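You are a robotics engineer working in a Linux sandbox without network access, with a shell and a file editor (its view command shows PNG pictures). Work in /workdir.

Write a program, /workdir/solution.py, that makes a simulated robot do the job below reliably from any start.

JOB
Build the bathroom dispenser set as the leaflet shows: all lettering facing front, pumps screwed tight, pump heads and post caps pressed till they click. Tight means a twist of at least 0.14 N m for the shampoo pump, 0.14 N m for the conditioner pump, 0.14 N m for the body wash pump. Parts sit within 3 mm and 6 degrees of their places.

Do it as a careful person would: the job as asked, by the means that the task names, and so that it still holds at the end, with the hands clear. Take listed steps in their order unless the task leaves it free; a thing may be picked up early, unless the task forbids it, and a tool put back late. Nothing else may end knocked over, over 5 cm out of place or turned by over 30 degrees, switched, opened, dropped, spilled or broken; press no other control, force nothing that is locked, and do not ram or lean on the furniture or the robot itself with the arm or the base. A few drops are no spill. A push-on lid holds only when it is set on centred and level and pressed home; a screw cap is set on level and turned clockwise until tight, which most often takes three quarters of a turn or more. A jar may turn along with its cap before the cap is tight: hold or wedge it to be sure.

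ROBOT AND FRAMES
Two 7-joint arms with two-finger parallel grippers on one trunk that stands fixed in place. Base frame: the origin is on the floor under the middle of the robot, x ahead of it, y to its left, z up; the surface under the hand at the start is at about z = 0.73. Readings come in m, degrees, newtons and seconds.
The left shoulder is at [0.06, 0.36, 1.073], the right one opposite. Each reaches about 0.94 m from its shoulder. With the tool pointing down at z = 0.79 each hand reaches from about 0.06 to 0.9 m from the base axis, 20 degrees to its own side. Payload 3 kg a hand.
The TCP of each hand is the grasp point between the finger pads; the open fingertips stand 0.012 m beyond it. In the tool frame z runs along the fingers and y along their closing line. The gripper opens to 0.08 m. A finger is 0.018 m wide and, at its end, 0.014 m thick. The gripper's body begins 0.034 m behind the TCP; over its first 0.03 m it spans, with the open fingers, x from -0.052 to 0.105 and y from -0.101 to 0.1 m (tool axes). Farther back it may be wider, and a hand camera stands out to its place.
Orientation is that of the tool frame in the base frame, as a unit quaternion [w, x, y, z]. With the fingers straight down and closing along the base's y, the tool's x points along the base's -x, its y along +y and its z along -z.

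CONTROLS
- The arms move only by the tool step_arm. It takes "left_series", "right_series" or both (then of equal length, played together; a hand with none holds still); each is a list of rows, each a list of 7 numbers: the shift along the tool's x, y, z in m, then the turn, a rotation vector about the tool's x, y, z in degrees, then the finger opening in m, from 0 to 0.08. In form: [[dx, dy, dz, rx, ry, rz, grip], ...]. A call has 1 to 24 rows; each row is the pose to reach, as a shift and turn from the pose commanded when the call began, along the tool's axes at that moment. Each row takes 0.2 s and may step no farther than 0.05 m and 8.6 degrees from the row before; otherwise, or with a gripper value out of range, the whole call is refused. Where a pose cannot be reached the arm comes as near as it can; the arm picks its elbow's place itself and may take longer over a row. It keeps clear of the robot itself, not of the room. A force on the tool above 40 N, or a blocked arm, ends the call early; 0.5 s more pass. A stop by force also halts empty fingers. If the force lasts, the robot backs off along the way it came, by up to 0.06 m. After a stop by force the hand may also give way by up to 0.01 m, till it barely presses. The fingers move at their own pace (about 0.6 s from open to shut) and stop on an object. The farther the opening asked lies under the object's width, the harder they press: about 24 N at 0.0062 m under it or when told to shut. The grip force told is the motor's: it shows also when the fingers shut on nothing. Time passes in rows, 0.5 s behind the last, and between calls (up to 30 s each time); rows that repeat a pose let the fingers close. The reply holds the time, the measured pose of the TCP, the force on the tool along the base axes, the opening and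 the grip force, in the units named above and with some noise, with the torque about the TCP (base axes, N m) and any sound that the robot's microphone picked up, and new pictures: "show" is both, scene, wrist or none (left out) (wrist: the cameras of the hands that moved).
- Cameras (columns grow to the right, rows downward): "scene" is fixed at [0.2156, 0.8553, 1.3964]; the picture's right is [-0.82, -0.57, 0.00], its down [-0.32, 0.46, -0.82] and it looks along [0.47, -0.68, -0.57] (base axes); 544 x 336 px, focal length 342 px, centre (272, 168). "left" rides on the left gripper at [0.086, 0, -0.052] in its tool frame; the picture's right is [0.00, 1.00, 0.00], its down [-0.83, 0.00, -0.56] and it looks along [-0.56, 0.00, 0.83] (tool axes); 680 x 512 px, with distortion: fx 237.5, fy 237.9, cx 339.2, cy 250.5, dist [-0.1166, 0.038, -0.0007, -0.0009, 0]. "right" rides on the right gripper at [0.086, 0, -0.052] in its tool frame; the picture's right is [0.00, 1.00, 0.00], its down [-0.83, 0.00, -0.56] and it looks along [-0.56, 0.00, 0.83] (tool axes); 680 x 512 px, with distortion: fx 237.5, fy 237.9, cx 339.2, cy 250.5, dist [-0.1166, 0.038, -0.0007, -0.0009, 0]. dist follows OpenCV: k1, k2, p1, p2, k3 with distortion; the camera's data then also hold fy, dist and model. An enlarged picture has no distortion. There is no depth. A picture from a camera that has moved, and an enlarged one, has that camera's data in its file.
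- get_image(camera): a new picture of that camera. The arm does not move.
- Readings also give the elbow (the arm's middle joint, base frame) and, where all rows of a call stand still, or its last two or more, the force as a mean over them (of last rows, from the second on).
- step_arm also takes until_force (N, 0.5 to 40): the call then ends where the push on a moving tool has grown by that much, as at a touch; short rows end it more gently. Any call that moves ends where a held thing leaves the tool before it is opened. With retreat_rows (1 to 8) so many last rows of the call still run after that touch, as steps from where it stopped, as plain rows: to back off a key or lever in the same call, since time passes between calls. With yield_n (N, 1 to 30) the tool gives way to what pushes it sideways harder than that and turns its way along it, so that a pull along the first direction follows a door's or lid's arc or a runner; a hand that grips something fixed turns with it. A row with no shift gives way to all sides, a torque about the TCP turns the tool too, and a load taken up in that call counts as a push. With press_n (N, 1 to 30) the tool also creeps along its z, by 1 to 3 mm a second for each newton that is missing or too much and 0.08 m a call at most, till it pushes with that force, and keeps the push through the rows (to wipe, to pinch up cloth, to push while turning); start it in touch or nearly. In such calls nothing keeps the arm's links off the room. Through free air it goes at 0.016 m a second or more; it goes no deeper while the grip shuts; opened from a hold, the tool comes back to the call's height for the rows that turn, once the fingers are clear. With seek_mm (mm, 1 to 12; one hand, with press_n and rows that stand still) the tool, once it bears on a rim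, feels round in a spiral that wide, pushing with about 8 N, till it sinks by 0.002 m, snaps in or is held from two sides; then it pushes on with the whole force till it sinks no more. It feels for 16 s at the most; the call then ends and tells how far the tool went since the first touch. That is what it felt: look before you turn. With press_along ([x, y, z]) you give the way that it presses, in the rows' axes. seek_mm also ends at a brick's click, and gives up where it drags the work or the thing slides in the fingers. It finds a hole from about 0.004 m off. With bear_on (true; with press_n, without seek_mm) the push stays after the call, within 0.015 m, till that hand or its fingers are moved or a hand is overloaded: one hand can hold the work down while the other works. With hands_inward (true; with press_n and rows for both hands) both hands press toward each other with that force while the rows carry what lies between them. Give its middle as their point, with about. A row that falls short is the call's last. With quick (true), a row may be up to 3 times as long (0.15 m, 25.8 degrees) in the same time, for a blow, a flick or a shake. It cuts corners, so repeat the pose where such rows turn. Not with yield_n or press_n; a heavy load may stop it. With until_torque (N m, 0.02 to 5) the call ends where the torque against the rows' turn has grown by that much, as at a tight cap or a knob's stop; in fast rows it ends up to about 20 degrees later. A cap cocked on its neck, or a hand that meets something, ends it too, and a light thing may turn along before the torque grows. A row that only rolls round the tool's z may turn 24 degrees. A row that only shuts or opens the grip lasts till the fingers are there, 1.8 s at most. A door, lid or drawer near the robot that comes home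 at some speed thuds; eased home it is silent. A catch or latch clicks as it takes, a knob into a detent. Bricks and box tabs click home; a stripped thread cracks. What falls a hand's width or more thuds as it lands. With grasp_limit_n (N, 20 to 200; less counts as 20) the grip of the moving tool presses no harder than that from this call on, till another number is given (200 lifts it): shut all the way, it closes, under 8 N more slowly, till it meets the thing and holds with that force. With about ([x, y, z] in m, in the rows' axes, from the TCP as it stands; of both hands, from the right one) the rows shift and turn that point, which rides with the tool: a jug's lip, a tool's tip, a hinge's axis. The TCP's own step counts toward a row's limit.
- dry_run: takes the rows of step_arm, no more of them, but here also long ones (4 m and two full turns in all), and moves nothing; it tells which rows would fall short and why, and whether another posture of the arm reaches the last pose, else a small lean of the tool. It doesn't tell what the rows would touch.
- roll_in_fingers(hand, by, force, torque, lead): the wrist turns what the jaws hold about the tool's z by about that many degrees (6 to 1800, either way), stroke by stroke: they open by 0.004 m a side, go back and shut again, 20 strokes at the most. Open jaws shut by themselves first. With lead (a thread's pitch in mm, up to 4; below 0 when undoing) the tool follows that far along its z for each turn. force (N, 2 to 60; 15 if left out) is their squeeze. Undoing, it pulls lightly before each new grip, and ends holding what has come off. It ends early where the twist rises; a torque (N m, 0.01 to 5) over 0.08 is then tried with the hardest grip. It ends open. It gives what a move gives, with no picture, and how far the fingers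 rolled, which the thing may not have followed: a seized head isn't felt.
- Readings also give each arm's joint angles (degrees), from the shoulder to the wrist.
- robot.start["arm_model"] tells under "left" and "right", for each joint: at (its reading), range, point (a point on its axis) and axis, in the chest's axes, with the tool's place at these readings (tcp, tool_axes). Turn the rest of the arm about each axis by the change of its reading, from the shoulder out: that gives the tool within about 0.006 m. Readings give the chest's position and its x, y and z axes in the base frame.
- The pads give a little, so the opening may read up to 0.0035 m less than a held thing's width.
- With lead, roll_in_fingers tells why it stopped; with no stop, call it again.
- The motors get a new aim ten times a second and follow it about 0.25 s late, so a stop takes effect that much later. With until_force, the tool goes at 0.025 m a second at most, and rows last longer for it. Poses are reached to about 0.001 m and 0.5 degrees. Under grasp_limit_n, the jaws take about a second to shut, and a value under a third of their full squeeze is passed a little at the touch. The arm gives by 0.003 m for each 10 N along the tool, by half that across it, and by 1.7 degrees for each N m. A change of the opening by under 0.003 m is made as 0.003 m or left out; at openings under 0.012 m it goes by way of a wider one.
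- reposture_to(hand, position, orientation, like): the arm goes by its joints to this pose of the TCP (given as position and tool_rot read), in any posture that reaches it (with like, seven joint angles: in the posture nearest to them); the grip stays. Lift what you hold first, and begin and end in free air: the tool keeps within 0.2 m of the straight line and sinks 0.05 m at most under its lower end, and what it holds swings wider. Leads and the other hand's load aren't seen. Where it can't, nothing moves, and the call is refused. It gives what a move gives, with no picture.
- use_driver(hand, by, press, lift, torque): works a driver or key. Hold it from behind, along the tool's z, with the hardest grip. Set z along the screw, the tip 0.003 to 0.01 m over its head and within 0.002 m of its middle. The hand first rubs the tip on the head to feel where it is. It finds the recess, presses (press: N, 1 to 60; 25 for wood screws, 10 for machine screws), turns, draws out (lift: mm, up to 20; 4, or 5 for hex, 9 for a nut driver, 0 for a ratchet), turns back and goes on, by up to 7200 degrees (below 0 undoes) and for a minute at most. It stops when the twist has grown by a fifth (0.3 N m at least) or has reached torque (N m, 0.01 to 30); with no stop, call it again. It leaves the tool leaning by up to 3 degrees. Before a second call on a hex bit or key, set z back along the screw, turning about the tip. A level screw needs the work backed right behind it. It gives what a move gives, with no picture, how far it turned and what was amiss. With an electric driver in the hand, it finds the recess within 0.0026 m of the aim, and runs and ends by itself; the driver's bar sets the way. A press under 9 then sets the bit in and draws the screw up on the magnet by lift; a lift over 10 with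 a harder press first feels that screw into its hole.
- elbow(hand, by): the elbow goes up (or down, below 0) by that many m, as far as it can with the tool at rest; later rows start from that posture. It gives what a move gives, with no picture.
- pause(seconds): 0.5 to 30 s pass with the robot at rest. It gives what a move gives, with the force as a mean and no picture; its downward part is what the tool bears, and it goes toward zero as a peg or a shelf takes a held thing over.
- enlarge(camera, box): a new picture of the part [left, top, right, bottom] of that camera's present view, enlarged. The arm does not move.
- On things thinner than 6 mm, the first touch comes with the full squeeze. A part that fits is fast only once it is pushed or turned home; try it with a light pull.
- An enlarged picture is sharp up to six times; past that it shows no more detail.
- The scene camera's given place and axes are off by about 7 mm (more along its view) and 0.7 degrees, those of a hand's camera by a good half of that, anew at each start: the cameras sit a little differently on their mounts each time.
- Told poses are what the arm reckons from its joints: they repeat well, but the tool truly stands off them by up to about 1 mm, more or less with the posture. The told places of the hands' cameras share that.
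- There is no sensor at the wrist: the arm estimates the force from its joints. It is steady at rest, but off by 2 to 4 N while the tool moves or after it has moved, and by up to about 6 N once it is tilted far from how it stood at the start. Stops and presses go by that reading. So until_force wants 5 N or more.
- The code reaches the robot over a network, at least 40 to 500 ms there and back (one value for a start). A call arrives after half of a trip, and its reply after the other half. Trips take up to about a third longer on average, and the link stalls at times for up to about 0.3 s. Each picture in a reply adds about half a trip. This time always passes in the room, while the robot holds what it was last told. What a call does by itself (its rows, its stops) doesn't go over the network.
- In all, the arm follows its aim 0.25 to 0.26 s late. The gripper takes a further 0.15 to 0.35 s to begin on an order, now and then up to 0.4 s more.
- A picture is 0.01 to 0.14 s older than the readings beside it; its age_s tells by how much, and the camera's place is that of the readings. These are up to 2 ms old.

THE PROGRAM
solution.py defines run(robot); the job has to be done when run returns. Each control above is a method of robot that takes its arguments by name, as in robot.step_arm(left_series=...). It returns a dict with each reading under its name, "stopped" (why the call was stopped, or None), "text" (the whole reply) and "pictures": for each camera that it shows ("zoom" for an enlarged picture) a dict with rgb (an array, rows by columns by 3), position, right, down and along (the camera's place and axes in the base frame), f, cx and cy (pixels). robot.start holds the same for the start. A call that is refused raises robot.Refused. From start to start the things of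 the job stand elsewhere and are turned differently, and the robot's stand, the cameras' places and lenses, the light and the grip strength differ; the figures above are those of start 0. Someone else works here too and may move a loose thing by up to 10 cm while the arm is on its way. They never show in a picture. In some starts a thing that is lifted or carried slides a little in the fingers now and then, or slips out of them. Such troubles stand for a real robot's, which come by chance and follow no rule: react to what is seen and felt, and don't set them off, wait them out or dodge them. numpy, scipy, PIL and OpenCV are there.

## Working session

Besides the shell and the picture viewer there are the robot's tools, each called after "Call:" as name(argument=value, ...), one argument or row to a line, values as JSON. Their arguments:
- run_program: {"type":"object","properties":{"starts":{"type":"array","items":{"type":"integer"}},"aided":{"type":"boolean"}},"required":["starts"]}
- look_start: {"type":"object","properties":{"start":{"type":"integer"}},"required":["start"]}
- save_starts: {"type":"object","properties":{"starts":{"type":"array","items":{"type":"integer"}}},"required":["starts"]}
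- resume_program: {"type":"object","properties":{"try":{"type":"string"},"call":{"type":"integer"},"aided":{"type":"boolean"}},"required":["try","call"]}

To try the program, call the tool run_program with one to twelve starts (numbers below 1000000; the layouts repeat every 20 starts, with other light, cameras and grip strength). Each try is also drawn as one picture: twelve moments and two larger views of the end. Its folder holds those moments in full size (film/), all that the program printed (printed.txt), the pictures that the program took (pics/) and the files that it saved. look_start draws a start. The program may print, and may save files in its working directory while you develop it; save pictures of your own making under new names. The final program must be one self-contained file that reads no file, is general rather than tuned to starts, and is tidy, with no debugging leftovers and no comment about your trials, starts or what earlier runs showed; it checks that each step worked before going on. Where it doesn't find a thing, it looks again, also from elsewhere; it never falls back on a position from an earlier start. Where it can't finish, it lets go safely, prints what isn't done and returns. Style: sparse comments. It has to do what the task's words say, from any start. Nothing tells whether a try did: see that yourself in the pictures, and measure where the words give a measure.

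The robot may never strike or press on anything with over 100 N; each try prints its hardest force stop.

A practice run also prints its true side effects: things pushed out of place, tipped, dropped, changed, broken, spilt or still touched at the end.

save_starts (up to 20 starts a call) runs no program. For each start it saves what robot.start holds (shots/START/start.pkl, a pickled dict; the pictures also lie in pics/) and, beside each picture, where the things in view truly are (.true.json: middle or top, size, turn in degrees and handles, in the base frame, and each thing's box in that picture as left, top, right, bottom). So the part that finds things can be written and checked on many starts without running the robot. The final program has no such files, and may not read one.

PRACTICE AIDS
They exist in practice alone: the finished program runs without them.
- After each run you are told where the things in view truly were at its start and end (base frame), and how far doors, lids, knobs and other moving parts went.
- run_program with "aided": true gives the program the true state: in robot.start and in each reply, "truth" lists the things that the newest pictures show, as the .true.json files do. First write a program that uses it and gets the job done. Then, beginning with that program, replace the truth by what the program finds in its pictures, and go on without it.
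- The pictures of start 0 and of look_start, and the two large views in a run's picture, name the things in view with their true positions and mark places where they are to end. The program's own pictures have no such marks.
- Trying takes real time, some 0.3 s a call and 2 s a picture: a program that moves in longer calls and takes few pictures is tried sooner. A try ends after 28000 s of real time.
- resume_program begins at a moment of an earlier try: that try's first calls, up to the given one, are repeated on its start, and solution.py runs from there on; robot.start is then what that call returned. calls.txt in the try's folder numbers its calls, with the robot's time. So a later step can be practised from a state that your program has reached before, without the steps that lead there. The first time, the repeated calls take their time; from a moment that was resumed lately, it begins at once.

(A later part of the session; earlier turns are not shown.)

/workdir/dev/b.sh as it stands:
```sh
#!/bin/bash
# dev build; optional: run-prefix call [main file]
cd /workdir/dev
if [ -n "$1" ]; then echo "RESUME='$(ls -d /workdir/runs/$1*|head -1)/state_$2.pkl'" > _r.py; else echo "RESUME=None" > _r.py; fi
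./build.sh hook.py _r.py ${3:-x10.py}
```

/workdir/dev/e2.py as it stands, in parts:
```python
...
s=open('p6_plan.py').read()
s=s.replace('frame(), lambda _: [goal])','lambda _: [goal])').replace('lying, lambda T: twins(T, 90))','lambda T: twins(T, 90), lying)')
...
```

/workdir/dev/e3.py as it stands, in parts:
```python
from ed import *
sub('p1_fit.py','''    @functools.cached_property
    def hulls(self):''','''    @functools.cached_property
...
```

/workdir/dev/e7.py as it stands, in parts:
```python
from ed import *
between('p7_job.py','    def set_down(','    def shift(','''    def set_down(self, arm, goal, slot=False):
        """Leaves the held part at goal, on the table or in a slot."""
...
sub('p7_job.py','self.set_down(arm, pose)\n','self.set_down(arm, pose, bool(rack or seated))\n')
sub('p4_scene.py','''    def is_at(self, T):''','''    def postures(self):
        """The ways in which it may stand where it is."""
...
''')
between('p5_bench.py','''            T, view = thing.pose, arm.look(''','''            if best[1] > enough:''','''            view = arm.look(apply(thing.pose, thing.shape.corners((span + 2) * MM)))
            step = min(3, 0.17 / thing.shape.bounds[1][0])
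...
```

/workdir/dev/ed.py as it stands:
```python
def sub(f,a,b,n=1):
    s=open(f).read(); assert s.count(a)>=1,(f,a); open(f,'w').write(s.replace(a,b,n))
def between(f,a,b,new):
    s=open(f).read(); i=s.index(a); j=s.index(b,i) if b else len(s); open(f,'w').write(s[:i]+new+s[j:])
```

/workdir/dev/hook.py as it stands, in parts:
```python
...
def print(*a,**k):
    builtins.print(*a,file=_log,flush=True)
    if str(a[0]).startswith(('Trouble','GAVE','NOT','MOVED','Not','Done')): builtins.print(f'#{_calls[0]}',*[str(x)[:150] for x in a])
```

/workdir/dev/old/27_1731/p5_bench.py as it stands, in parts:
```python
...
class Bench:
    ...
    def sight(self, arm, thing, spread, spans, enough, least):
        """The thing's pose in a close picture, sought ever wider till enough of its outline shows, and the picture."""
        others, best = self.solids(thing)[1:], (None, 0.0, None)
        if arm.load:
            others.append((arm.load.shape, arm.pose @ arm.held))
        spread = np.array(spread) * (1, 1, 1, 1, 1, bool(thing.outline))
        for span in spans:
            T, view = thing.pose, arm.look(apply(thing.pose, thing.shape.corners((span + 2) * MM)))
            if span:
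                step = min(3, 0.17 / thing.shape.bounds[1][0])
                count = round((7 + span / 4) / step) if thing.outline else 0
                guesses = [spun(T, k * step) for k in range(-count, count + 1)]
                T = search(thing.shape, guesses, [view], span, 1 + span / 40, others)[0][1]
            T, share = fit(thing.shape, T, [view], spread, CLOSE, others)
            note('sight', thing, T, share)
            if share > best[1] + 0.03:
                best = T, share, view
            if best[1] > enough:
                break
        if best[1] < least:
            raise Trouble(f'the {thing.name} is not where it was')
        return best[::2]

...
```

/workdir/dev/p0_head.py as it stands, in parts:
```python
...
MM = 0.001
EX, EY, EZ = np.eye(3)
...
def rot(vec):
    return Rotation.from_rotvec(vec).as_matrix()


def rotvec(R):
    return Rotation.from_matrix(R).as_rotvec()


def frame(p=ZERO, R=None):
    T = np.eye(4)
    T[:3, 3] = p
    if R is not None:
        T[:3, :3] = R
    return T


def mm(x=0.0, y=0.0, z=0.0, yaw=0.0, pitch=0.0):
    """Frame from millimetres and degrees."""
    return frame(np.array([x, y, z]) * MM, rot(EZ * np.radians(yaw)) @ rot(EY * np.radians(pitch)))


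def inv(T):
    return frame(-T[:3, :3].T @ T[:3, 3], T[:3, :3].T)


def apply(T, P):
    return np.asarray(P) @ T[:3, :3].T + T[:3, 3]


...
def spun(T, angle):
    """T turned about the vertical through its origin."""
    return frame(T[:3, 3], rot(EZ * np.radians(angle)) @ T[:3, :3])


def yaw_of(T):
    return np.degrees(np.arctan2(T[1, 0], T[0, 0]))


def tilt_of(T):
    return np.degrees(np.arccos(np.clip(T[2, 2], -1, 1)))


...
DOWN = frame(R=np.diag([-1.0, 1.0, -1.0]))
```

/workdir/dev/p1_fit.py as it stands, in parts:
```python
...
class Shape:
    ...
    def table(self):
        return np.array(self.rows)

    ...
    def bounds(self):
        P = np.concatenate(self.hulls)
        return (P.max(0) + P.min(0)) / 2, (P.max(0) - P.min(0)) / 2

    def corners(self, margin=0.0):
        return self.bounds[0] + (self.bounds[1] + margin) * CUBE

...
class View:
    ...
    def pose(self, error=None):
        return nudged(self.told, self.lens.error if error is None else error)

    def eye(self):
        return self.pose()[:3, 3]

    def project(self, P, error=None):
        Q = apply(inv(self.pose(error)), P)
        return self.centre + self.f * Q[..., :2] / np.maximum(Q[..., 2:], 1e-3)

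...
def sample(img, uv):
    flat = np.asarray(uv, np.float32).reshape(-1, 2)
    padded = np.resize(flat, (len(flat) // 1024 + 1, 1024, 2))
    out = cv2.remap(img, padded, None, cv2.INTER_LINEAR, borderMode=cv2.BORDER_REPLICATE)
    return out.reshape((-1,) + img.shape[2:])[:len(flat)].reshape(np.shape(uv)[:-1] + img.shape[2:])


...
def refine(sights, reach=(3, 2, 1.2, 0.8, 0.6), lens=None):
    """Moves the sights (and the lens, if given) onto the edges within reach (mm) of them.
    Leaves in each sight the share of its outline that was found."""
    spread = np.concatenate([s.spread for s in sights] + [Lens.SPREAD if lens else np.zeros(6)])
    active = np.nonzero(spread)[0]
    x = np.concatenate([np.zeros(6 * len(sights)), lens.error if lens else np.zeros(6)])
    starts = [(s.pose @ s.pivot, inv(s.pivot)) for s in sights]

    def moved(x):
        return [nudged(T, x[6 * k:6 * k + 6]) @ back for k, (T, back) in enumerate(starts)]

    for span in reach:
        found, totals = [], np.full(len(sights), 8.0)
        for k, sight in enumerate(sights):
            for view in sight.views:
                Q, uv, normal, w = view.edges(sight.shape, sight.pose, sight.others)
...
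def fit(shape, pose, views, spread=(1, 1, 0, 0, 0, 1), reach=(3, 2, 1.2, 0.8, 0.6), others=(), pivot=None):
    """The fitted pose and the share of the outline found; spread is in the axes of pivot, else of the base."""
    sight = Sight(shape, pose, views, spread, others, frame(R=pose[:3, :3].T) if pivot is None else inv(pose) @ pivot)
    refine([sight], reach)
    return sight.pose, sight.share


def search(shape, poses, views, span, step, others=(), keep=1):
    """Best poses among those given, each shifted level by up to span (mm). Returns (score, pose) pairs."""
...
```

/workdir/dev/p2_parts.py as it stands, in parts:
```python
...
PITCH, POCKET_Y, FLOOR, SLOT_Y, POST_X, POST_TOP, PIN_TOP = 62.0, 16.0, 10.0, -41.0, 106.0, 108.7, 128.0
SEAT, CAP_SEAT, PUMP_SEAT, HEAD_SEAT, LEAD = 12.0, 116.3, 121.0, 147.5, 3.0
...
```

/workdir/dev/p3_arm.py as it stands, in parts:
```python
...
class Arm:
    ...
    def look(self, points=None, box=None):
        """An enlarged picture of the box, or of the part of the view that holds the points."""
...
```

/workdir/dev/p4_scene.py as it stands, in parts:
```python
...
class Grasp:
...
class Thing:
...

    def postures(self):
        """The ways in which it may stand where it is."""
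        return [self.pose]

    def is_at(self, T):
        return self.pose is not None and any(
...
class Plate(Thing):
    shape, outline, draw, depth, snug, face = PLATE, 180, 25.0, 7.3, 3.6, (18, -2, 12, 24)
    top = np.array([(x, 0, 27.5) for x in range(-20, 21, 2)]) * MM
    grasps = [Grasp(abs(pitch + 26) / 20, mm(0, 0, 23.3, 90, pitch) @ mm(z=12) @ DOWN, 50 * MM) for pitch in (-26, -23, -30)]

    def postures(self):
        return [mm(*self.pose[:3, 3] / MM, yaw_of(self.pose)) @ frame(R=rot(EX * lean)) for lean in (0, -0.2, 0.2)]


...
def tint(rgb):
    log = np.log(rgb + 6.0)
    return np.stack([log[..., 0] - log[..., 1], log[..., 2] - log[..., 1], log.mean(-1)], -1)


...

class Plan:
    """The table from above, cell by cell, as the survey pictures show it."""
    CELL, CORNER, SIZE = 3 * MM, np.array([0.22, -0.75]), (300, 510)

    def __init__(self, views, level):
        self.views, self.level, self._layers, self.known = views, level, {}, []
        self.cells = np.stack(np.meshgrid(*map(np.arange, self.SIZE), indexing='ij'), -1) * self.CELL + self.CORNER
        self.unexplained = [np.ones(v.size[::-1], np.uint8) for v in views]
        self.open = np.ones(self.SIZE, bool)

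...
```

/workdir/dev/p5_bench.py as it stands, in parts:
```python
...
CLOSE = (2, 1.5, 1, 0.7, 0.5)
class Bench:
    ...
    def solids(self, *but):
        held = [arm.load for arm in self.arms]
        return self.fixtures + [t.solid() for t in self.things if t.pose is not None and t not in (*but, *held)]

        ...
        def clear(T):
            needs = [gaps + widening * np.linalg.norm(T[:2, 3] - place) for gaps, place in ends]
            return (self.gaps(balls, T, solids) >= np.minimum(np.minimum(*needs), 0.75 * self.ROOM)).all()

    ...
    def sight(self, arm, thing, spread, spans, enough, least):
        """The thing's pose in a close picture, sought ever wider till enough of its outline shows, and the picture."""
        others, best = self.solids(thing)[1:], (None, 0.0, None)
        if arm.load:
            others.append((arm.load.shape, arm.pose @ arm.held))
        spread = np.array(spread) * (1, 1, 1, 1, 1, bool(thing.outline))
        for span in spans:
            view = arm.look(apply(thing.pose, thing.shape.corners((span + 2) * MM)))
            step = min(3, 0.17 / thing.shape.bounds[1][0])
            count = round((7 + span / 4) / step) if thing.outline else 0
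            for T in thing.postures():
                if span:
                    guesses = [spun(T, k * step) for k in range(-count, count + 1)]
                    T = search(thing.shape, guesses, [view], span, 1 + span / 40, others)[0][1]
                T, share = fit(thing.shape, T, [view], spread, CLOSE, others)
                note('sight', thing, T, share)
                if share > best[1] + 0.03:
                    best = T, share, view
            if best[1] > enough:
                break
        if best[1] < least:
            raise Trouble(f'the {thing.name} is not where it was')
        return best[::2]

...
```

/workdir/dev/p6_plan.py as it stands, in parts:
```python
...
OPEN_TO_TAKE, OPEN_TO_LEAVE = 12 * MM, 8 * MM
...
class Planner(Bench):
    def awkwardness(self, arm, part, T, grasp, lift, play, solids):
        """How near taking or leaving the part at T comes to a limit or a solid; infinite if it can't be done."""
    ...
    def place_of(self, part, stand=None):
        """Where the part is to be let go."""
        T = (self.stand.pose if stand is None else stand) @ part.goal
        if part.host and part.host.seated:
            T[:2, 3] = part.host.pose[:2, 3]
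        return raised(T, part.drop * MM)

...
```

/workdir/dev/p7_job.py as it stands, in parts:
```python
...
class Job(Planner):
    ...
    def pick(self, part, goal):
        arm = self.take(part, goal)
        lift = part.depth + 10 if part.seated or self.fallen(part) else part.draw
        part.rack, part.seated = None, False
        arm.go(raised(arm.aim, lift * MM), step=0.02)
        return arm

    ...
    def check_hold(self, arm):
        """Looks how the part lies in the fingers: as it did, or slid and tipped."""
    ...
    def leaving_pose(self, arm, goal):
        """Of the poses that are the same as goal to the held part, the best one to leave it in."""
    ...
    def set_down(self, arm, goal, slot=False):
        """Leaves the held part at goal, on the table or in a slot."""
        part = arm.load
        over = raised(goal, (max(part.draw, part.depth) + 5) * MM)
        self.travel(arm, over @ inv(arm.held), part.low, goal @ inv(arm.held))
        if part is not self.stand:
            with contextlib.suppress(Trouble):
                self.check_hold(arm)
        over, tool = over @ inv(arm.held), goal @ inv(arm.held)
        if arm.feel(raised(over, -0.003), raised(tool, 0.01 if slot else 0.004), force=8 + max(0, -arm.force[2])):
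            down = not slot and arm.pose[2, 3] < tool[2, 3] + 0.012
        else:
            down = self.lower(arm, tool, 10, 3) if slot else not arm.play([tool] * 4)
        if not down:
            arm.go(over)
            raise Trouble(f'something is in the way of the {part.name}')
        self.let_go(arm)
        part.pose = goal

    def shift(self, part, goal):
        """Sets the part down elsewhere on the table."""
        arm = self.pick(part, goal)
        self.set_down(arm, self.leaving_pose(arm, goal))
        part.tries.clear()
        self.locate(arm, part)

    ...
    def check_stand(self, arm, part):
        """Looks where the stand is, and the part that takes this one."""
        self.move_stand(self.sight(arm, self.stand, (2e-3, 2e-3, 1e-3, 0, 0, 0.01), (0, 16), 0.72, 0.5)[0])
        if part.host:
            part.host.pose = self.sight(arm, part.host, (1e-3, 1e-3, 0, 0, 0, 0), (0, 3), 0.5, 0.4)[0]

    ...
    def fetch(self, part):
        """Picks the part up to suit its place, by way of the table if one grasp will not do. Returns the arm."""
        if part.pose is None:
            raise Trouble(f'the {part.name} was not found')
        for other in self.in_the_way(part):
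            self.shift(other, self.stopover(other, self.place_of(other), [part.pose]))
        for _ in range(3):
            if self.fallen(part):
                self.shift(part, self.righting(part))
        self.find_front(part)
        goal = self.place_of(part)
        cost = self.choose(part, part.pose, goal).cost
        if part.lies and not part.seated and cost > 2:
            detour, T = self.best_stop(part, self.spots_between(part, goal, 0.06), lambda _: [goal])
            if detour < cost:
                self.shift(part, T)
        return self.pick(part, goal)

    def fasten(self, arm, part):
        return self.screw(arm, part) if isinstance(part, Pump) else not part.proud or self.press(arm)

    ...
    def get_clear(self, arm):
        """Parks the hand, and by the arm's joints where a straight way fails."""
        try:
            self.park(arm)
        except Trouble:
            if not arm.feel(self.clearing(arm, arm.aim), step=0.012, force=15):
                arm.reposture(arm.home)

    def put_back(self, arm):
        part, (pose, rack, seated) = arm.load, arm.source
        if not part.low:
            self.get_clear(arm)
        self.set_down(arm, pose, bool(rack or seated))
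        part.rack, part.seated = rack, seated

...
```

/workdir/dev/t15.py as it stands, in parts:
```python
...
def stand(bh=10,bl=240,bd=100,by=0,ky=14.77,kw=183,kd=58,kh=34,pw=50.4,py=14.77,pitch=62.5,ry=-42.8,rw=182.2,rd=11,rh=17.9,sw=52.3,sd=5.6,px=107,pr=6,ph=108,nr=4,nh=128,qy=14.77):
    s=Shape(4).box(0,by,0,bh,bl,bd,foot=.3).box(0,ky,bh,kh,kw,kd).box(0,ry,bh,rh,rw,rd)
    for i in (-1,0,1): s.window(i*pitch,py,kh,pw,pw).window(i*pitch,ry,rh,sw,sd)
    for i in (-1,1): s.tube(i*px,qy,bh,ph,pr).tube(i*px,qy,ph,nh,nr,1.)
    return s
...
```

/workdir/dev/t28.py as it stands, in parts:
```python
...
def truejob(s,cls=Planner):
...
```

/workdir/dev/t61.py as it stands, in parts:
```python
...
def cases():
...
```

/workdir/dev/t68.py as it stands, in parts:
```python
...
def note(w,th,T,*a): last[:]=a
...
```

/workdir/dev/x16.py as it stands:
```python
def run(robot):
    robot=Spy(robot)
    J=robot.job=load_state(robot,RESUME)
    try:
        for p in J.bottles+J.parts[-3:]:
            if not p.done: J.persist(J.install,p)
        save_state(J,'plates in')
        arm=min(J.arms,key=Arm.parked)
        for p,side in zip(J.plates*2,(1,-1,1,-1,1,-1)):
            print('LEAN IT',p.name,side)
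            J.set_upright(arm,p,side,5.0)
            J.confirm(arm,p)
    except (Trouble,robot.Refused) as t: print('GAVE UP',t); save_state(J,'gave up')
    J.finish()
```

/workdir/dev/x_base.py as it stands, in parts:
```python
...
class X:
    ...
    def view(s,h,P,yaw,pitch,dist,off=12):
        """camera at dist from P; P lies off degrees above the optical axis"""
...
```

Call:
resume_program(
  try="037_start16",
  call=293,
  aided=true,
)

```text
start 16: the program ran to its end; ended at 1012 s after 130 calls; force stops 0; side effects: none; picture: runs/038_start16/film.png
truly, at the start (base frame, m): dispenser stand middle [0.522, -0.154, 0.794], turned -17.0 degrees; shampoo bottle middle [0.615, 0.36, 0.791], turned 66.0 degrees; shampoo name plate middle [0.402, 0.215, 0.748], turned -73.0 degrees; conditioner bottle middle [0.599, 0.249, 0.791], turned 19.0 degrees; conditioner name plate middle [0.425, 0.136, 0.748], turned -73.0 degrees; body wash bottle middle [0.396, -0.023, 0.791], turned 105.0 degrees; body wash name plate middle [0.378, 0.293, 0.748], turned -73.0 degrees; lock bar middle [0.542, 0.081, 0.746], turned -83.0 degrees; shampoo pump middle [0.561, -0.318, 0.806], turned -79.0 degrees; shampoo pump head middle [0.396, -0.48, 0.74], turned -97.0 degrees; conditioner pump middle [0.571, -0.375, 0.806], turned -79.0 degrees; conditioner pump head middle [0.363, -0.304, 0.74], turned -114.0 degrees; body wash pump middle [0.582, -0.432, 0.806], turned -79.0 degrees; body wash pump head middle [0.396, -0.421, 0.74], turned -64.0 degrees; post cap middle [0.483, -0.366, 0.739], turned -105.0 degrees; post cap middle [0.416, -0.338, 0.739], turned -87.0 degrees
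truly, at the end (base frame, m): dispenser stand middle [0.459, -0.101, 0.794], turned -70.0 degrees; shampoo bottle middle [0.453, -0.036, 0.803], turned -70.0 degrees; shampoo name plate middle [0.4, -0.056, 0.756], turned -69.0 degrees; conditioner bottle middle [0.475, -0.095, 0.803], turned -70.0 degrees; conditioner name plate middle [0.425, 0.136, 0.748], turned -73.0 degrees; body wash bottle middle [0.496, -0.154, 0.803], turned -69.0 degrees; body wash name plate middle [0.376, 0.293, 0.748], turned -73.0 degrees; lock bar middle [0.542, 0.081, 0.746], turned -83.0 degrees; shampoo pump middle [0.561, -0.318, 0.806], turned -79.0 degrees; shampoo pump head middle [0.396, -0.48, 0.74], turned -97.0 degrees; conditioner pump middle [0.571, -0.375, 0.806], turned -79.0 degrees; conditioner pump head middle [0.363, -0.304, 0.74], turned -114.0 degrees; body wash pump middle [0.582, -0.432, 0.806], turned -79.0 degrees; body wash pump head middle [0.396, -0.421, 0.74], turned -64.0 degrees; post cap middle [0.483, -0.366, 0.739], turned -105.0 degrees; post cap middle [0.416, -0.338, 0.739], turned -87.0 degrees
#295 Trouble: the body wash name plate is out of reach.
#322 Trouble: the body wash name plate is out of reach.
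#347 Trouble: the body wash name plate is out of reach.
#371 Trouble: the body wash name plate is out of reach.
#395 Trouble: the body wash name plate is out of reach.
#421 Trouble: the body wash name plate is out of reach.
#421 GAVE UP the body wash name plate is out of reach
```

```bash
cd /workdir/dev; grep -E "sight|pick" ../runs/038_start16/log.txt | head -4 | cut -c1-200; cat > t70.py <<'EOF'
from t28 import *
J=truejob(2); J.stand.pose=mm(540,0,730,-90)
for p in J.parts: p.pose=J.stand.pose@p.goal
for p in J.plates[:2]:
  if p is J.plates[0]: keep=J.plates[1].pose; J.plates[1].pose=None
  else: J.plates[1].pose=keep
  for pitch in range(-8,-42,-2):
    g=Grasp(0,mm(0, 0, 23.3, 90, pitch) @ mm(z=12) @ DOWN,.05)
    print(p.name[:4],pitch,[round(float(J.awkwardness(a,p,J.place_of(p),g,p.depth+12,OPEN_TO_LEAVE,J.solids(p))),2) for a in J.arms],end='; ')
  print()
EOF
python3 t70.py
```

```text
  #295 v1 t687 c2 sight body wash name plate (372.2 292.5 734.3 y-73.3 t0.0) 0.754  | err -3.8 -0.5 0.3 y-0.3 truetilt 12
  #295 v1 t687 c2 sight body wash name plate (370.1 290.4 734.4 y-64.6 t11.5) 0.266  | err -3.4 -1.4 0.1 y8.4 truetilt 12
  #295 v1 t687 c2 sight body wash name plate (377.8 292.8 734.3 y-73.2 t11.5) 0.810  | err -0.9 -1.0 0.1 y-0.2 truetilt 12
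sham -8 [inf, inf]; sham -10 [inf, inf]; sham -12 [inf, inf]; sham -14 [inf, inf]; sham -16 [inf, inf]; sham -18 [inf, inf]; sham -20 [0.03, 0.03]; sham -22 [0.0, 0.0]; sham -24 [0.0, 0.0]; sham -26 [0.0, 0.0]; sham -28 [0.0, 0.0]; sham -30 [0.0, 0.0]; sham -32 [0.0, 0.0]; sham -34 [0.0, 0.0]; sham -36 [0.0, 0.0]; sham -38 [inf, inf]; sham -40 [inf, inf]; 
cond -8 [inf, inf]; cond -10 [inf, inf]; cond -12 [inf, inf]; cond -14 [inf, inf]; cond -16 [inf, inf]; cond -18 [inf, inf]; cond -20 [0.47, 0.47]; cond -22 [0.0, 0.0]; cond -24 [0.0, 0.0]; cond -26 [0.0, 0.0]; cond -28 [0.0, 0.0]; cond -30 [0.0, 0.0]; cond -32 [0.0, 0.0]; cond -34 [0.0, 0.0]; cond -36 [0.0, 0.0]; cond -38 [inf, inf]; cond -40 [inf, inf]; 
```

```bash
cd /workdir/dev; cat > e8.py <<'EOF'
from ed import *
sub('p7_job.py','''        """Sets the part down elsewhere on the table."""
        arm = self.pick(part, goal)
        self.set_down(arm, self.leaving_pose(arm, goal))
        part.tries.clear()
''','''        """Sets the part down elsewhere on the table, or anew in its rack."""
        rack, arm = part.rack, self.pick(part, goal)
        self.set_down(arm, self.leaving_pose(arm, goal), bool(rack))
        part.rack = rack
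        part.tries.clear()
''')
sub('p7_job.py','''                self.shift(part, T)
        return self.pick(part, goal)
''','''                self.shift(part, T)
        elif part.rack and tilt_of(part.pose) > 5 and cost > 4:
            self.shift(part, part.postures()[0])
        return self.pick(part, goal)
''')
sub('p7_job.py','''        self.check_hold(arm)
        self.check_stand(arm, part)
''','''        self.check_hold(arm)
        self.check_stand(arm, part)
        if tilt_of(arm.pose @ arm.held) > 5:
            self.leaving_pose(arm, self.place_of(part))
''')
sub('p4_scene.py','''    grasps = [Grasp(abs(pitch + 26) / 20, mm(0, 0, 23.3, 90, pitch) @ mm(z=12) @ DOWN, 50 * MM) for pitch in (-26, -23, -30)]
''','''    grasps = [Grasp(abs(pitch + 26) / 15, mm(0, 0, 23.3, 90, pitch) @ mm(z=12) @ DOWN, 50 * MM)
              for pitch in (-26, -23, -30, -20, -34, -10)]
''')
EOF
python3 e8.py; ./b.sh 037_start16 293 x16.py
```

```text
2129 ../solution.py
```

Call:
resume_program(
  try="037_start16",
  call=293,
  aided=true,
)

```text
start 16: the program ran to its end; ended at 1375 s after 296 calls; force stops 0; side effects: none; picture: runs/039_start16/film.png
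truly, at the start (base frame, m): dispenser stand middle [0.522, -0.154, 0.794], turned -17.0 degrees; shampoo bottle middle [0.615, 0.36, 0.791], turned 66.0 degrees; shampoo name plate middle [0.402, 0.215, 0.748], turned -73.0 degrees; conditioner bottle middle [0.599, 0.249, 0.791], turned 19.0 degrees; conditioner name plate middle [0.425, 0.136, 0.748], turned -73.0 degrees; body wash bottle middle [0.396, -0.023, 0.791], turned 105.0 degrees; body wash name plate middle [0.378, 0.293, 0.748], turned -73.0 degrees; lock bar middle [0.542, 0.081, 0.746], turned -83.0 degrees; shampoo pump middle [0.561, -0.318, 0.806], turned -79.0 degrees; shampoo pump head middle [0.396, -0.48, 0.74], turned -97.0 degrees; conditioner pump middle [0.571, -0.375, 0.806], turned -79.0 degrees; conditioner pump head middle [0.363, -0.304, 0.74], turned -114.0 degrees; body wash pump middle [0.582, -0.432, 0.806], turned -79.0 degrees; body wash pump head middle [0.396, -0.421, 0.74], turned -64.0 degrees; post cap middle [0.483, -0.366, 0.739], turned -105.0 degrees; post cap middle [0.416, -0.338, 0.739], turned -87.0 degrees
truly, at the end (base frame, m): dispenser stand middle [0.459, -0.101, 0.794], turned -70.0 degrees; shampoo bottle middle [0.453, -0.036, 0.803], turned -70.0 degrees; shampoo name plate middle [0.401, -0.056, 0.756], turned -70.0 degrees; conditioner bottle middle [0.475, -0.095, 0.803], turned -70.0 degrees; conditioner name plate middle [0.422, -0.115, 0.756], turned -70.0 degrees; body wash bottle middle [0.496, -0.154, 0.803], turned -69.0 degrees; body wash name plate middle [0.443, -0.173, 0.756], turned -70.0 degrees; lock bar middle [0.542, 0.081, 0.746], turned -83.0 degrees; shampoo pump middle [0.561, -0.318, 0.806], turned -79.0 degrees; shampoo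 pump head middle [0.396, -0.48, 0.74], turned -97.0 degrees; conditioner pump middle [0.571, -0.375, 0.806], turned -79.0 degrees; conditioner pump head middle [0.363, -0.304, 0.74], turned -114.0 degrees; body wash pump middle [0.582, -0.432, 0.806], turned -79.0 degrees; body wash pump head middle [0.396, -0.421, 0.74], turned -64.0 degrees; post cap middle [0.483, -0.366, 0.739], turned -105.0 degrees; post cap middle [0.416, -0.338, 0.739], turned -87.0 degrees
#584 GAVE UP the stand is not where it was
```

```bash
cd /workdir/dev; cut -c1-220 ../runs/039_start16/log.txt | grep -E "pick|placed|hold|LEAN|GAVE|stopped: [^N]" | grep -v holdfits| cut -c1-230; grep -B8 GAVE ../runs/039_start16/log.txt | cut -c1-200
```

```text
  #295 v1 t687 c2 pick body wash name plate (377.8 292.7 734.3 y-73.2 t11.5) left 3.768 (-0.0 -2.1 35.1 y-90.0 t170.0) 83 
  #310 v4 t731 c6 sight body wash name plate (384.9 294.7 763.9 y-72.9 t12.3) 0.847 hold (0.1 7.5 -0.3 y0.4 t12.4)  | err 0.0 -0.2 -0.4 y0.1 truetilt 11
  #318 v5 t744 c6 pick body wash name plate (377.6 292.5 734.3 y-73.5 t0.0) left 2.367 (-0.0 -5.3 34.1 y-90.0 t154.0) 84 
  #336 v7 t800 c10 sight body wash name plate (442.3 -173.0 760.9 y-70.2 t1.2) 0.920 hold (0.2 0.5 -0.5 y-0.2 t0.9)  | err -1.0 -0.0 -0.1 y-0.2 truetilt 0
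  #349 v12 t816 c12 sight body wash name plate (441.2 -173.6 742.5 y-69.8 t0.1) 0.634 placed (0.6 0.1 0.0 y0.3 t0.1) 0.63/0.1 0.45/9.9 0.39/10.3  | err -0.8 -0.6 0.5 y0.2 truetilt 0
  #354 v14 t830 c15 pick conditioner name plate (429.6 139.0 734.3 y-73.4 t11.5) left 0.202 (-0.0 -4.7 34.3 y-90.0 t157.0) 107 
  #366 v16 t868 c19 sight conditioner name plate (419.9 -115.3 762.0 y-70.6 t0.1) 0.897 hold (0.3 -0.0 -0.0 y-0.3 t0.0)  | err -0.1 0.7 0.0 y-0.6 truetilt 0
  #377 v21 t883 c21 sight conditioner name plate (420.5 -114.5 742.3 y-69.8 t9.1) 0.710 placed (0.1 0.8 0.1 y0.3 t9.1) 0.63/0.7 0.45/9.1 0.71/9.1  | err -2.5 0.8 0.2 y0.2 truetilt 0
  #389 v24 t911 c22 sight conditioner name plate (420.7 -114.3 742.6 y-69.8 t9.4) 0.718 placed (0.1 0.8 0.1 y0.3 t9.4) 0.64/0.3 0.44/8.7 0.72/9.4  | err -2.4 0.9 0.4 y0.2 truetilt 0
  #401 v27 t939 c24 sight conditioner name plate (420.8 -114.4 742.3 y-69.8 t9.2) 0.704 placed (0.2 0.8 0.1 y0.3 t9.2) 0.64/0.4 0.44/8.9 0.70/9.2  | err -2.3 0.9 0.2 y0.2 truetilt 0
  #413 v30 t967 c26 sight conditioner name plate (420.3 -114.4 742.5 y-69.8 t9.3) 0.701 placed (0.2 0.8 0.1 y0.2 t9.3) 0.62/0.5 0.45/8.9 0.70/9.3  | err -2.8 0.8 0.3 y0.2 truetilt 0
  #425 v33 t996 c28 sight conditioner name plate (419.6 -114.1 742.3 y-69.9 t1.5) 0.680 placed (-0.4 -0.1 -0.0 y0.1 t1.5) 0.68/1.5 0.56/9.2 0.61/12.3  | err -2.7 0.8 0.3 y0.1 truetilt 6
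  #429 v36 t999 c29 sight shampoo name plate (398.6 -56.3 741.9 y-69.4 t0.1) 0.651 placed (-0.2 0.1 0.0 y0.6 t0.1) 0.65/0.1 0.45/9.9 0.59/10.0  | err -1.4 -0.3 -0.1 y-0.4 truetilt 0
  #433 v39 t1004 c30 sight body wash name plate (441.0 -173.4 742.5 y-69.8 t0.1) 0.622 placed (0.7 0.1 0.0 y0.3 t0.1) 0.62/0.1 0.45/10.0 0.42/10.3  | err -0.9 -0.4 0.5 y0.2 truetilt 0
LEAN IT shampoo name plate 1
  #445 v42 t1032 c32 sight shampoo name plate (399.2 -56.0 741.9 y-69.9 t10.7) 0.710 placed (0.1 0.6 0.0 y0.0 t10.7) 0.47/1.4 0.19/10.4 0.71/10.7  | err -1.2 0.1 -0.3 y0.1 truetilt 10
  #457 v45 t1060 c33 sight shampoo name plate (399.0 -56.1 742.0 y-69.9 t0.1) 0.655 placed (-0.1 0.2 0.0 y0.0 t0.1) 0.66/0.1 0.43/10.1 0.57/9.7  | err -1.0 -0.1 -0.0 y0.1 truetilt 0
LEAN IT conditioner name plate -1
  #469 v48 t1088 c34 sight conditioner name plate (420.7 -114.8 742.2 y-69.6 t13.1) 0.677 placed (0.7 0.8 0.1 y0.4 t13.1) 0.57/1.2 0.67/10.9 0.68/13.1  | err -4.3 -0.8 -0.2 y0.4 truetilt 10
  #481 v51 t1116 c36 sight conditioner name plate (419.4 -115.3 742.0 y-69.9 t11.0) 0.659 placed (0.7 -0.7 -0.1 y0.1 t11.0) 0.57/1.2 0.66/11.0 0.65/12.9  | err -0.1 0.6 -0.3 y0.1 truetilt 10
  #493 v54 t1144 c38 sight conditioner name plate (420.6 -114.3 742.2 y-69.9 t9.1) 0.710 placed (0.1 0.8 0.1 y0.2 t9.1) 0.64/0.8 0.45/9.2 0.71/9.1  | err -2.5 0.9 -0.0 y0.1 truetilt 0
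  #505 v57 t1172 c40 sight conditioner name plate (420.6 -114.4 742.0 y-69.9 t9.3) 0.710 placed (0.2 0.8 0.1 y0.1 t9.3) 0.64/1.0 0.45/9.0 0.71/9.3  | err -2.5 0.8 -0.2 y0.1 truetilt 0
  #517 v60 t1201 c42 sight conditioner name plate (419.6 -114.1 742.1 y-69.9 t2.3) 0.701 placed (-0.5 -0.1 -0.0 y0.1 t2.4) 0.70/2.3 0.56/9.0 0.65/12.6  | err -2.7 0.7 0.1 y0.1 truetilt 6
LEAN IT body wash name plate 1
  #527 v63 t1226 c43 sight body wash name plate (441.7 -172.8 742.4 y-70.0 t10.1) 0.781 placed (0.4 0.8 0.1 y0.1 t10.1) 0.43/2.7 0.19/10.7 0.78/10.1  | err -1.5 0.4 0.2 y-0.0 truetilt 10
  #539 v66 t1253 c45 sight body wash name plate (441.2 -173.3 742.5 y-69.9 t4.8) 0.573 placed (0.7 0.1 0.0 y0.2 t5.3) 0.57/4.8 0.45/12.1 0.36/11.2  | err -1.5 -0.2 0.5 y0.1 truetilt 0
  #549 v69 t1277 c46 sight body wash name plate (441.8 -172.9 743.1 y-70.0 t12.6) 0.793 placed (0.5 0.8 0.1 y0.1 t13.1) 0.42/8.1 0.20/12.4 0.79/12.6  | err -1.4 0.3 0.8 y0.0 truetilt 10
  #561 v72 t1304 c48 sight body wash name plate (441.2 -172.4 743.6 y-70.0 t16.7) 0.842 placed (0.1 0.8 0.1 y0.2 t17.8) 0.41/13.9 0.18/17.3 0.84/16.7  | err -1.0 0.8 1.0 y0.0 truetilt 10
  #573 v75 t1332 c50 sight body wash name plate (439.6 -172.1 745.5 y-69.9 t24.1) 0.839 placed (-0.7 0.1 -0.0 y0.4 t26.3) 0.84/24.1 0.41/27.1 0.38/25.4  | err -2.6 1.2 2.2 y0.1 truetilt 0
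LEAN IT shampoo name plate -1
GAVE UP the stand is not where it was
  #572 v74 t1332 c49 sight stand (457.0 -101.7 733.6 y-70.0 t10.8) 0.659  | err -2.0 -0.7 1.9 y-0.0 truetilt 0
  #573 v75 t1332 c50 sight body wash name plate (439.6 -172.1 745.5 y-69.9 t24.1) 0.839 placed (-0.7 0.1 -0.0 y0.4 t26.3) 0.84/24.1 0.41/27.1 0.38/25.4  | err -2.6 1.2 2.2 y0.1 truetilt 0
LEAN IT shampoo name plate -1
  #576 v75 t1345 c50 felt   0.5 left [-0.3 -1.2  0.5] 
  #577 v75 t1348 c50 felt   0.2 left [-0.8 -1.6  0.4] 
      #581 reposture_to {} stopped: None {}
  #583 v76 t1360 c50 sight stand (457.1 -102.1 734.1 y-70.0 t18.6) 0.478  | err -1.9 -1.1 0.3 y0.0 truetilt 0
  #584 v77 t1360 c51 sight stand (456.5 -100.6 734.1 y-70.0 t18.6) 0.449  | err -2.5 0.4 0.3 y0.0 truetilt 0
GAVE UP the stand is not where it was
```

```bash
cd /workdir/dev; python3 - <<'EOF'
import glob,re
n=0;taps=0
for f in sorted(glob.glob('/workdir/runs/0[23]*/log.txt')):
    cur=None;L=[]
    for l in open(f):
        if l.startswith('== state'):
            if L and 'plate' in cur: print(f.split('/')[-2],cur[:5],L)
            cur=l.split('before ')[-1].strip(); L=[]
        m=re.search(r'bears\s+\[([^\]]*)\] \[([^\]]*)\] (\d+)',l)
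        if m and cur: L.append(float(m[1].split()[2]) if m[3]=='0' else 'tap')
    if L and 'plate' in cur: print(f.split('/')[-2],cur[:5],L)
EOF
```

```text
026_start0 shamp [0.4, 0.5, -0.1, 0.4]
026_start0 body  [0.4, 0.2, -0.3, 0.4]
026_start0 condi [0.2, 0.8]
027_start1 shamp [-0.1, -0.3, 0.1, -0.4]
027_start1 body  [-0.1, -0.2, 0.1, 0.5]
027_start1 condi [-0.1, 0.2]
027_start11 shamp [-0.3, -0.0, 0.1, -0.0]
027_start11 body  [-0.2, -0.3, -0.1, -0.2]
027_start11 condi [0.2, 0.4]
027_start4 shamp [0.1, 0.4, -0.1, 0.1]
027_start4 body  [0.2, -0.1, -0.1, 0.0]
027_start4 condi [0.3, 0.8]
027_start7 shamp [-0.2, -0.1, 0.0, -0.5]
027_start7 body  [-0.4, 1.3, -0.3, 0.1]
027_start7 condi [0.2, 0.0]
027_start8 shamp [0.7, 2.2, 'tap', 'tap', 'tap', 'tap', 1.0, 0.6]
027_start8 body  [0.1, 0.7, 0.5, 0.1]
027_start8 condi [0.3, -0.3]
027_start9 shamp [0.3, 1.7, 'tap', 0.2, 0.3]
027_start9 body  [0.2, 0.2, 0.2, -0.0]
032_start1 shamp [0.0, 0.6, 0.4, 0.2]
032_start1 body  [-0.1, 1.8, 'tap', 0.3, -0.3]
032_start1 condi [-0.2, 0.7]
032_start12 shamp [0.5, 0.4, 0.7, 0.6]
032_start12 body  [0.9, 1.1, 0.9, 1.5]
032_start12 condi [-0.1, -0.1]
032_start13 shamp [-0.4, 0.3, 0.0, 0.2]
032_start13 body  [-0.2, -0.4, -0.4, -0.6]
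032_start13 condi [-0.3, 0.2]
032_start14 shamp [-0.6, 0.1, -0.1, -0.2]
032_start14 body  [0.4, 0.4, 0.3, 0.3]
032_start14 condi [0.1, 0.5]
032_start2 shamp [-0.2, -0.2, -0.5, -0.4]
032_start2 shamp [0.3, 0.2, 0.9, 0.5]
032_start2 body  [0.3, 0.1, 0.3, -0.1]
032_start2 condi [-0.2, 0.3]
032_start3 shamp [-0.9, -0.2, 0.0, -0.4]
032_start3 body  [0.0, -0.2, 0.3, 0.5]
032_start3 condi [0.1, -0.0]
032_start6 shamp [-0.1, 0.0, -0.1, 0.4]
032_start6 body  [-0.1, -0.6, -0.5, -0.5]
032_start6 condi [0.3, 0.2]
037_start16 shamp [0.1, 0.4, 0.2, -0.0]
037_start16 body  [0.0, -0.7, 0.9, 3.2]
039_start16 body  [-0.2, 0.4, 0.3, 0.1, 0.3, -0.0, 0.2, 0.5]
039_start16 condi [0.2, 0.1]
```

```bash
cd /workdir/dev; cat > e9.py <<'EOF'
from ed import *
# revert postures
sub('p4_scene.py','''    def postures(self):
        """The ways in which it may stand where it is."""
        return [self.pose]

''','')
sub('p4_scene.py','''
    def postures(self):
        return [mm(*self.pose[:3, 3] / MM, yaw_of(self.pose)) @ frame(R=rot(EX * lean)) for lean in (0, -0.2, 0.2)]
''','')
sub('p4_scene.py','(-26, -23, -30, -20, -34, -10)','(-26, -23, -30, -20, -34)')
between('p5_bench.py','''            view = arm.look(apply(thing.pose, thing.shape.corners((span + 2) * MM)))''','''            if best[1] > enough:''','''            T, view = thing.pose, arm.look(apply(thing.pose, thing.shape.corners((span + 2) * MM)))
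            if span:
                step = min(3, 0.17 / thing.shape.bounds[1][0])
                count = round((7 + span / 4) / step) if thing.outline else 0
                guesses = [spun(T, k * step) for k in range(-count, count + 1)]
                T = search(thing.shape, guesses, [view], span, 1 + span / 40, others)[0][1]
            T, share = fit(thing.shape, T, [view], spread, CLOSE, others)
            note('sight', thing, T, share)
            if share > best[1] + 0.03:
                best = T, share, view
''')
sub('p7_job.py','''        """Sets the part down elsewhere on the table, or anew in its rack."""
        rack, arm = part.rack, self.pick(part, goal)
        self.set_down(arm, self.leaving_pose(arm, goal), bool(rack))
        part.rack = rack
''','''        """Sets the part down elsewhere on the table."""
        arm = self.pick(part, goal)
        self.set_down(arm, self.leaving_pose(arm, goal))
''')
sub('p7_job.py','''        elif part.rack and tilt_of(part.pose) > 5 and cost > 4:
            self.shift(part, part.postures()[0])
''','')
sub('p7_job.py','''        if not part.low:
            self.get_clear(arm)
''','''        if rack is self.plate_rack:
            off_slot = apply(inv(rack.pose), pose[:3, 3])[1]
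            pose = frame(-off_slot * (abs(off_slot) > 2.5 * MM) * rack.pose[:3, 1]) @ pose
        if not part.low:
            self.get_clear(arm)
''')
# keep rotations orthonormal
sub('p1_fit.py','''    starts = [(s.pose @ s.pivot, inv(s.pivot)) for s in sights]
''','''    starts = [(squared(s.pose) @ squared(s.pivot), inv(squared(s.pivot))) for s in sights]
''')
sub('p0_head.py','''def apply(T, P):''','''def squared(T):
    """T with its axes set square again."""
    return frame(T[:3, 3], rot(rotvec(T[:3, :3])))


def apply(T, P):''')
# lean by colour
sub('p4_scene.py','''class Plan:
''','''def overhang(view, place):
    """How far (mm) the top of the plate at this place stands to the rear, at the end where that is most.
    None if nothing there stands out from the dark stand."""
    ys, found = np.arange(-9, 11, 0.1), []
    for end in (-1, 1):
        P = np.array([[(end * x, y, 28) for x in range(13, 22)] for y in ys]) * MM
        t = tint(sample(view.tone, view.project(apply(place, P))).mean(1))
        t -= np.median(t[-15:], 0)
        contrast = np.linalg.norm(np.c_[t[:, :2], np.maximum(t[:, 2], 0) / 2], axis=1)
        level = np.percentile(contrast, 85)
        if level < 0.25:
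            return None
        found.append(ys[contrast > 0.6 * level].max() - 2)
    return max(found, key=abs)


class Plan:
''')
EOF
python3 e9.py; cat > t71.py <<'EOF'
from t61 import *
for r,v,n,k,S,t,tt in cases():
    P=S@mm((k-1)*PITCH,SLOT_Y,SEAT); o=overhang(v,P); e=apply(inv(P),v.eye())
    if r>='037' or tt or o is None or abs(o)>1.5: print(r,n,k,'fit',t,'true',tt,'over',o if o is None else round(o,1),'elev',round(np.degrees(np.arctan2(-e[1],e[2]-.028))))
EOF
python3 t71.py
```

```text
026_start0 56 2 fit 0.3 true 0 over -1.7 elev 64
027_start1 89 1 fit 0.3 true 0 over -1.6 elev 63
027_start1 91 2 fit 5.3 true 0 over -2.2 elev 63
027_start1 92 2 fit 4.3 true 0 over -2.1 elev 65
027_start1 93 2 fit 4.6 true 0 over -2.2 elev 65
027_start1 94 2 fit 4.7 true 0 over -2.3 elev 65
027_start1 95 2 fit 4.1 true 0 over -2.1 elev 65
027_start11 80 0 fit 1.3 true 0 over -1.7 elev 62
027_start11 91 0 fit 1.6 true 0 over -1.5 elev 57
027_start4 83 0 fit 0.6 true 0 over -1.6 elev 66
027_start4 93 1 fit 3.7 true 0 over -2.1 elev 64
027_start4 94 0 fit 0.8 true 0 over -1.7 elev 64
027_start4 95 2 fit 4.0 true 0 over -2.0 elev 64
027_start7 83 0 fit 0.3 true 0 over -1.6 elev 60
027_start7 94 0 fit 0.5 true 0 over -1.5 elev 61
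027_start8 83 0 fit 6.4 true 6 over -3.2 elev 64
027_start8 94 1 fit 10.6 true 0 over -2.0 elev 63
027_start8 95 1 fit 4.4 true 0 over -2.3 elev 64
027_start8 96 1 fit 4.0 true 0 over -2.2 elev 64
027_start8 97 0 fit 0.6 true 0 over -1.9 elev 64
027_start9 98 2 fit 2.7 true 0 over -1.5 elev 64
032_start12 104 0 fit 0.3 true 0 over -1.7 elev 61
032_start12 119 2 fit 4.9 true 6 over 1.6 elev 62
032_start12 120 2 fit 0.3 true 0 over -1.7 elev 63
032_start13 124 0 fit 0.2 true 0 over -1.5 elev 63
032_start13 130 2 fit 0.1 true 0 over -1.5 elev 63
032_start13 136 1 fit 10.5 true 0 over -2.0 elev 62
032_start13 137 1 fit 0.7 true 0 over -1.8 elev 64
032_start13 138 0 fit 11.3 true 0 over -2.4 elev 64
032_start13 139 0 fit 1.5 true 0 over -2.0 elev 64
032_start13 140 2 fit 0.3 true 0 over -1.5 elev 64
032_start14 88 2 fit 0.3 true 0 over -1.5 elev 65
032_start14 96 2 fit 1.2 true 0 over -1.7 elev 60
032_start2 109 0 fit 7.0 true 10 over 1.6 elev 61
032_start2 110 0 fit 9.5 true 10 over 1.9 elev 63
032_start2 111 0 fit 7.5 true 10 over 1.5 elev 63
032_start2 112 0 fit 7.5 true 9 over 1.4 elev 63
032_start2 113 0 fit 7.2 true 10 over 1.3 elev 63
032_start2 140 1 fit 0.4 true 0 over -1.6 elev 61
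032_start2 141 0 fit 1.8 true 0 over -2.0 elev 61
032_start2 142 2 fit 4.7 true 0 over -2.0 elev 61
032_start2 143 2 fit 1.1 true 0 over -1.6 elev 63
032_start3 104 2 fit 0.9 true 0 over -1.6 elev 60
032_start3 110 1 fit 2.4 true 0 over -2.3 elev 61
032_start3 111 0 fit 2.0 true 0 over -2.0 elev 61
032_start3 112 2 fit 1.3 true 0 over -1.9 elev 61
032_start6 138 1 fit 1.7 true 0 over -2.7 elev 62
032_start6 139 0 fit 10.4 true 0 over -2.1 elev 62
032_start6 140 0 fit 11.1 true 0 over -2.2 elev 64
032_start6 141 0 fit 1.0 true 0 over -1.7 elev 64
032_start6 142 2 fit 0.5 true 0 over -1.7 elev 64
037_start16 18 0 fit 0.0 true 0 over 0.5 elev 22
037_start16 27 2 fit 9.6 true 90 over None elev 22
037_start16 30 2 fit 9.4 true 90 over None elev 22
037_start16 33 2 fit 9.3 true 90 over None elev 22
037_start16 36 2 fit 9.3 true 90 over None elev 22
037_start16 39 2 fit 9.5 true 90 over None elev 22
039_start16 12 2 fit 0.1 true 0 over 0.3 elev 22
039_start16 21 1 fit 9.1 true 0 over -0.3 elev 22
039_start16 24 1 fit 9.4 true 0 over -0.4 elev 22
039_start16 27 1 fit 9.2 true 0 over -0.3 elev 22
039_start16 30 1 fit 9.3 true 0 over -0.3 elev 22
039_start16 33 1 fit 1.5 true 6 over 2.7 elev 22
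039_start16 36 0 fit 0.1 true 0 over 0.5 elev 22
039_start16 39 2 fit 0.1 true 0 over 0.3 elev 22
039_start16 42 0 fit 10.7 true 10 over -4.2 elev 22
039_start16 45 0 fit 0.1 true 0 over 0.5 elev 22
039_start16 48 1 fit 13.1 true 10 over 3.9 elev 22
039_start16 51 1 fit 11.0 true 10 over 3.9 elev 22
039_start16 54 1 fit 9.1 true 0 over -0.2 elev 22
039_start16 57 1 fit 9.3 true 0 over -0.3 elev 22
039_start16 60 1 fit 2.4 true 6 over 2.5 elev 22
039_start16 63 2 fit 10.1 true 10 over -4.0 elev 22
039_start16 66 2 fit 5.3 true 0 over 0.9 elev 22
039_start16 69 2 fit 13.1 true 10 over -4.0 elev 22
039_start16 72 2 fit 17.8 true 10 over -3.9 elev 22
039_start16 75 2 fit 26.3 true 0 over 1.0 elev 22
```

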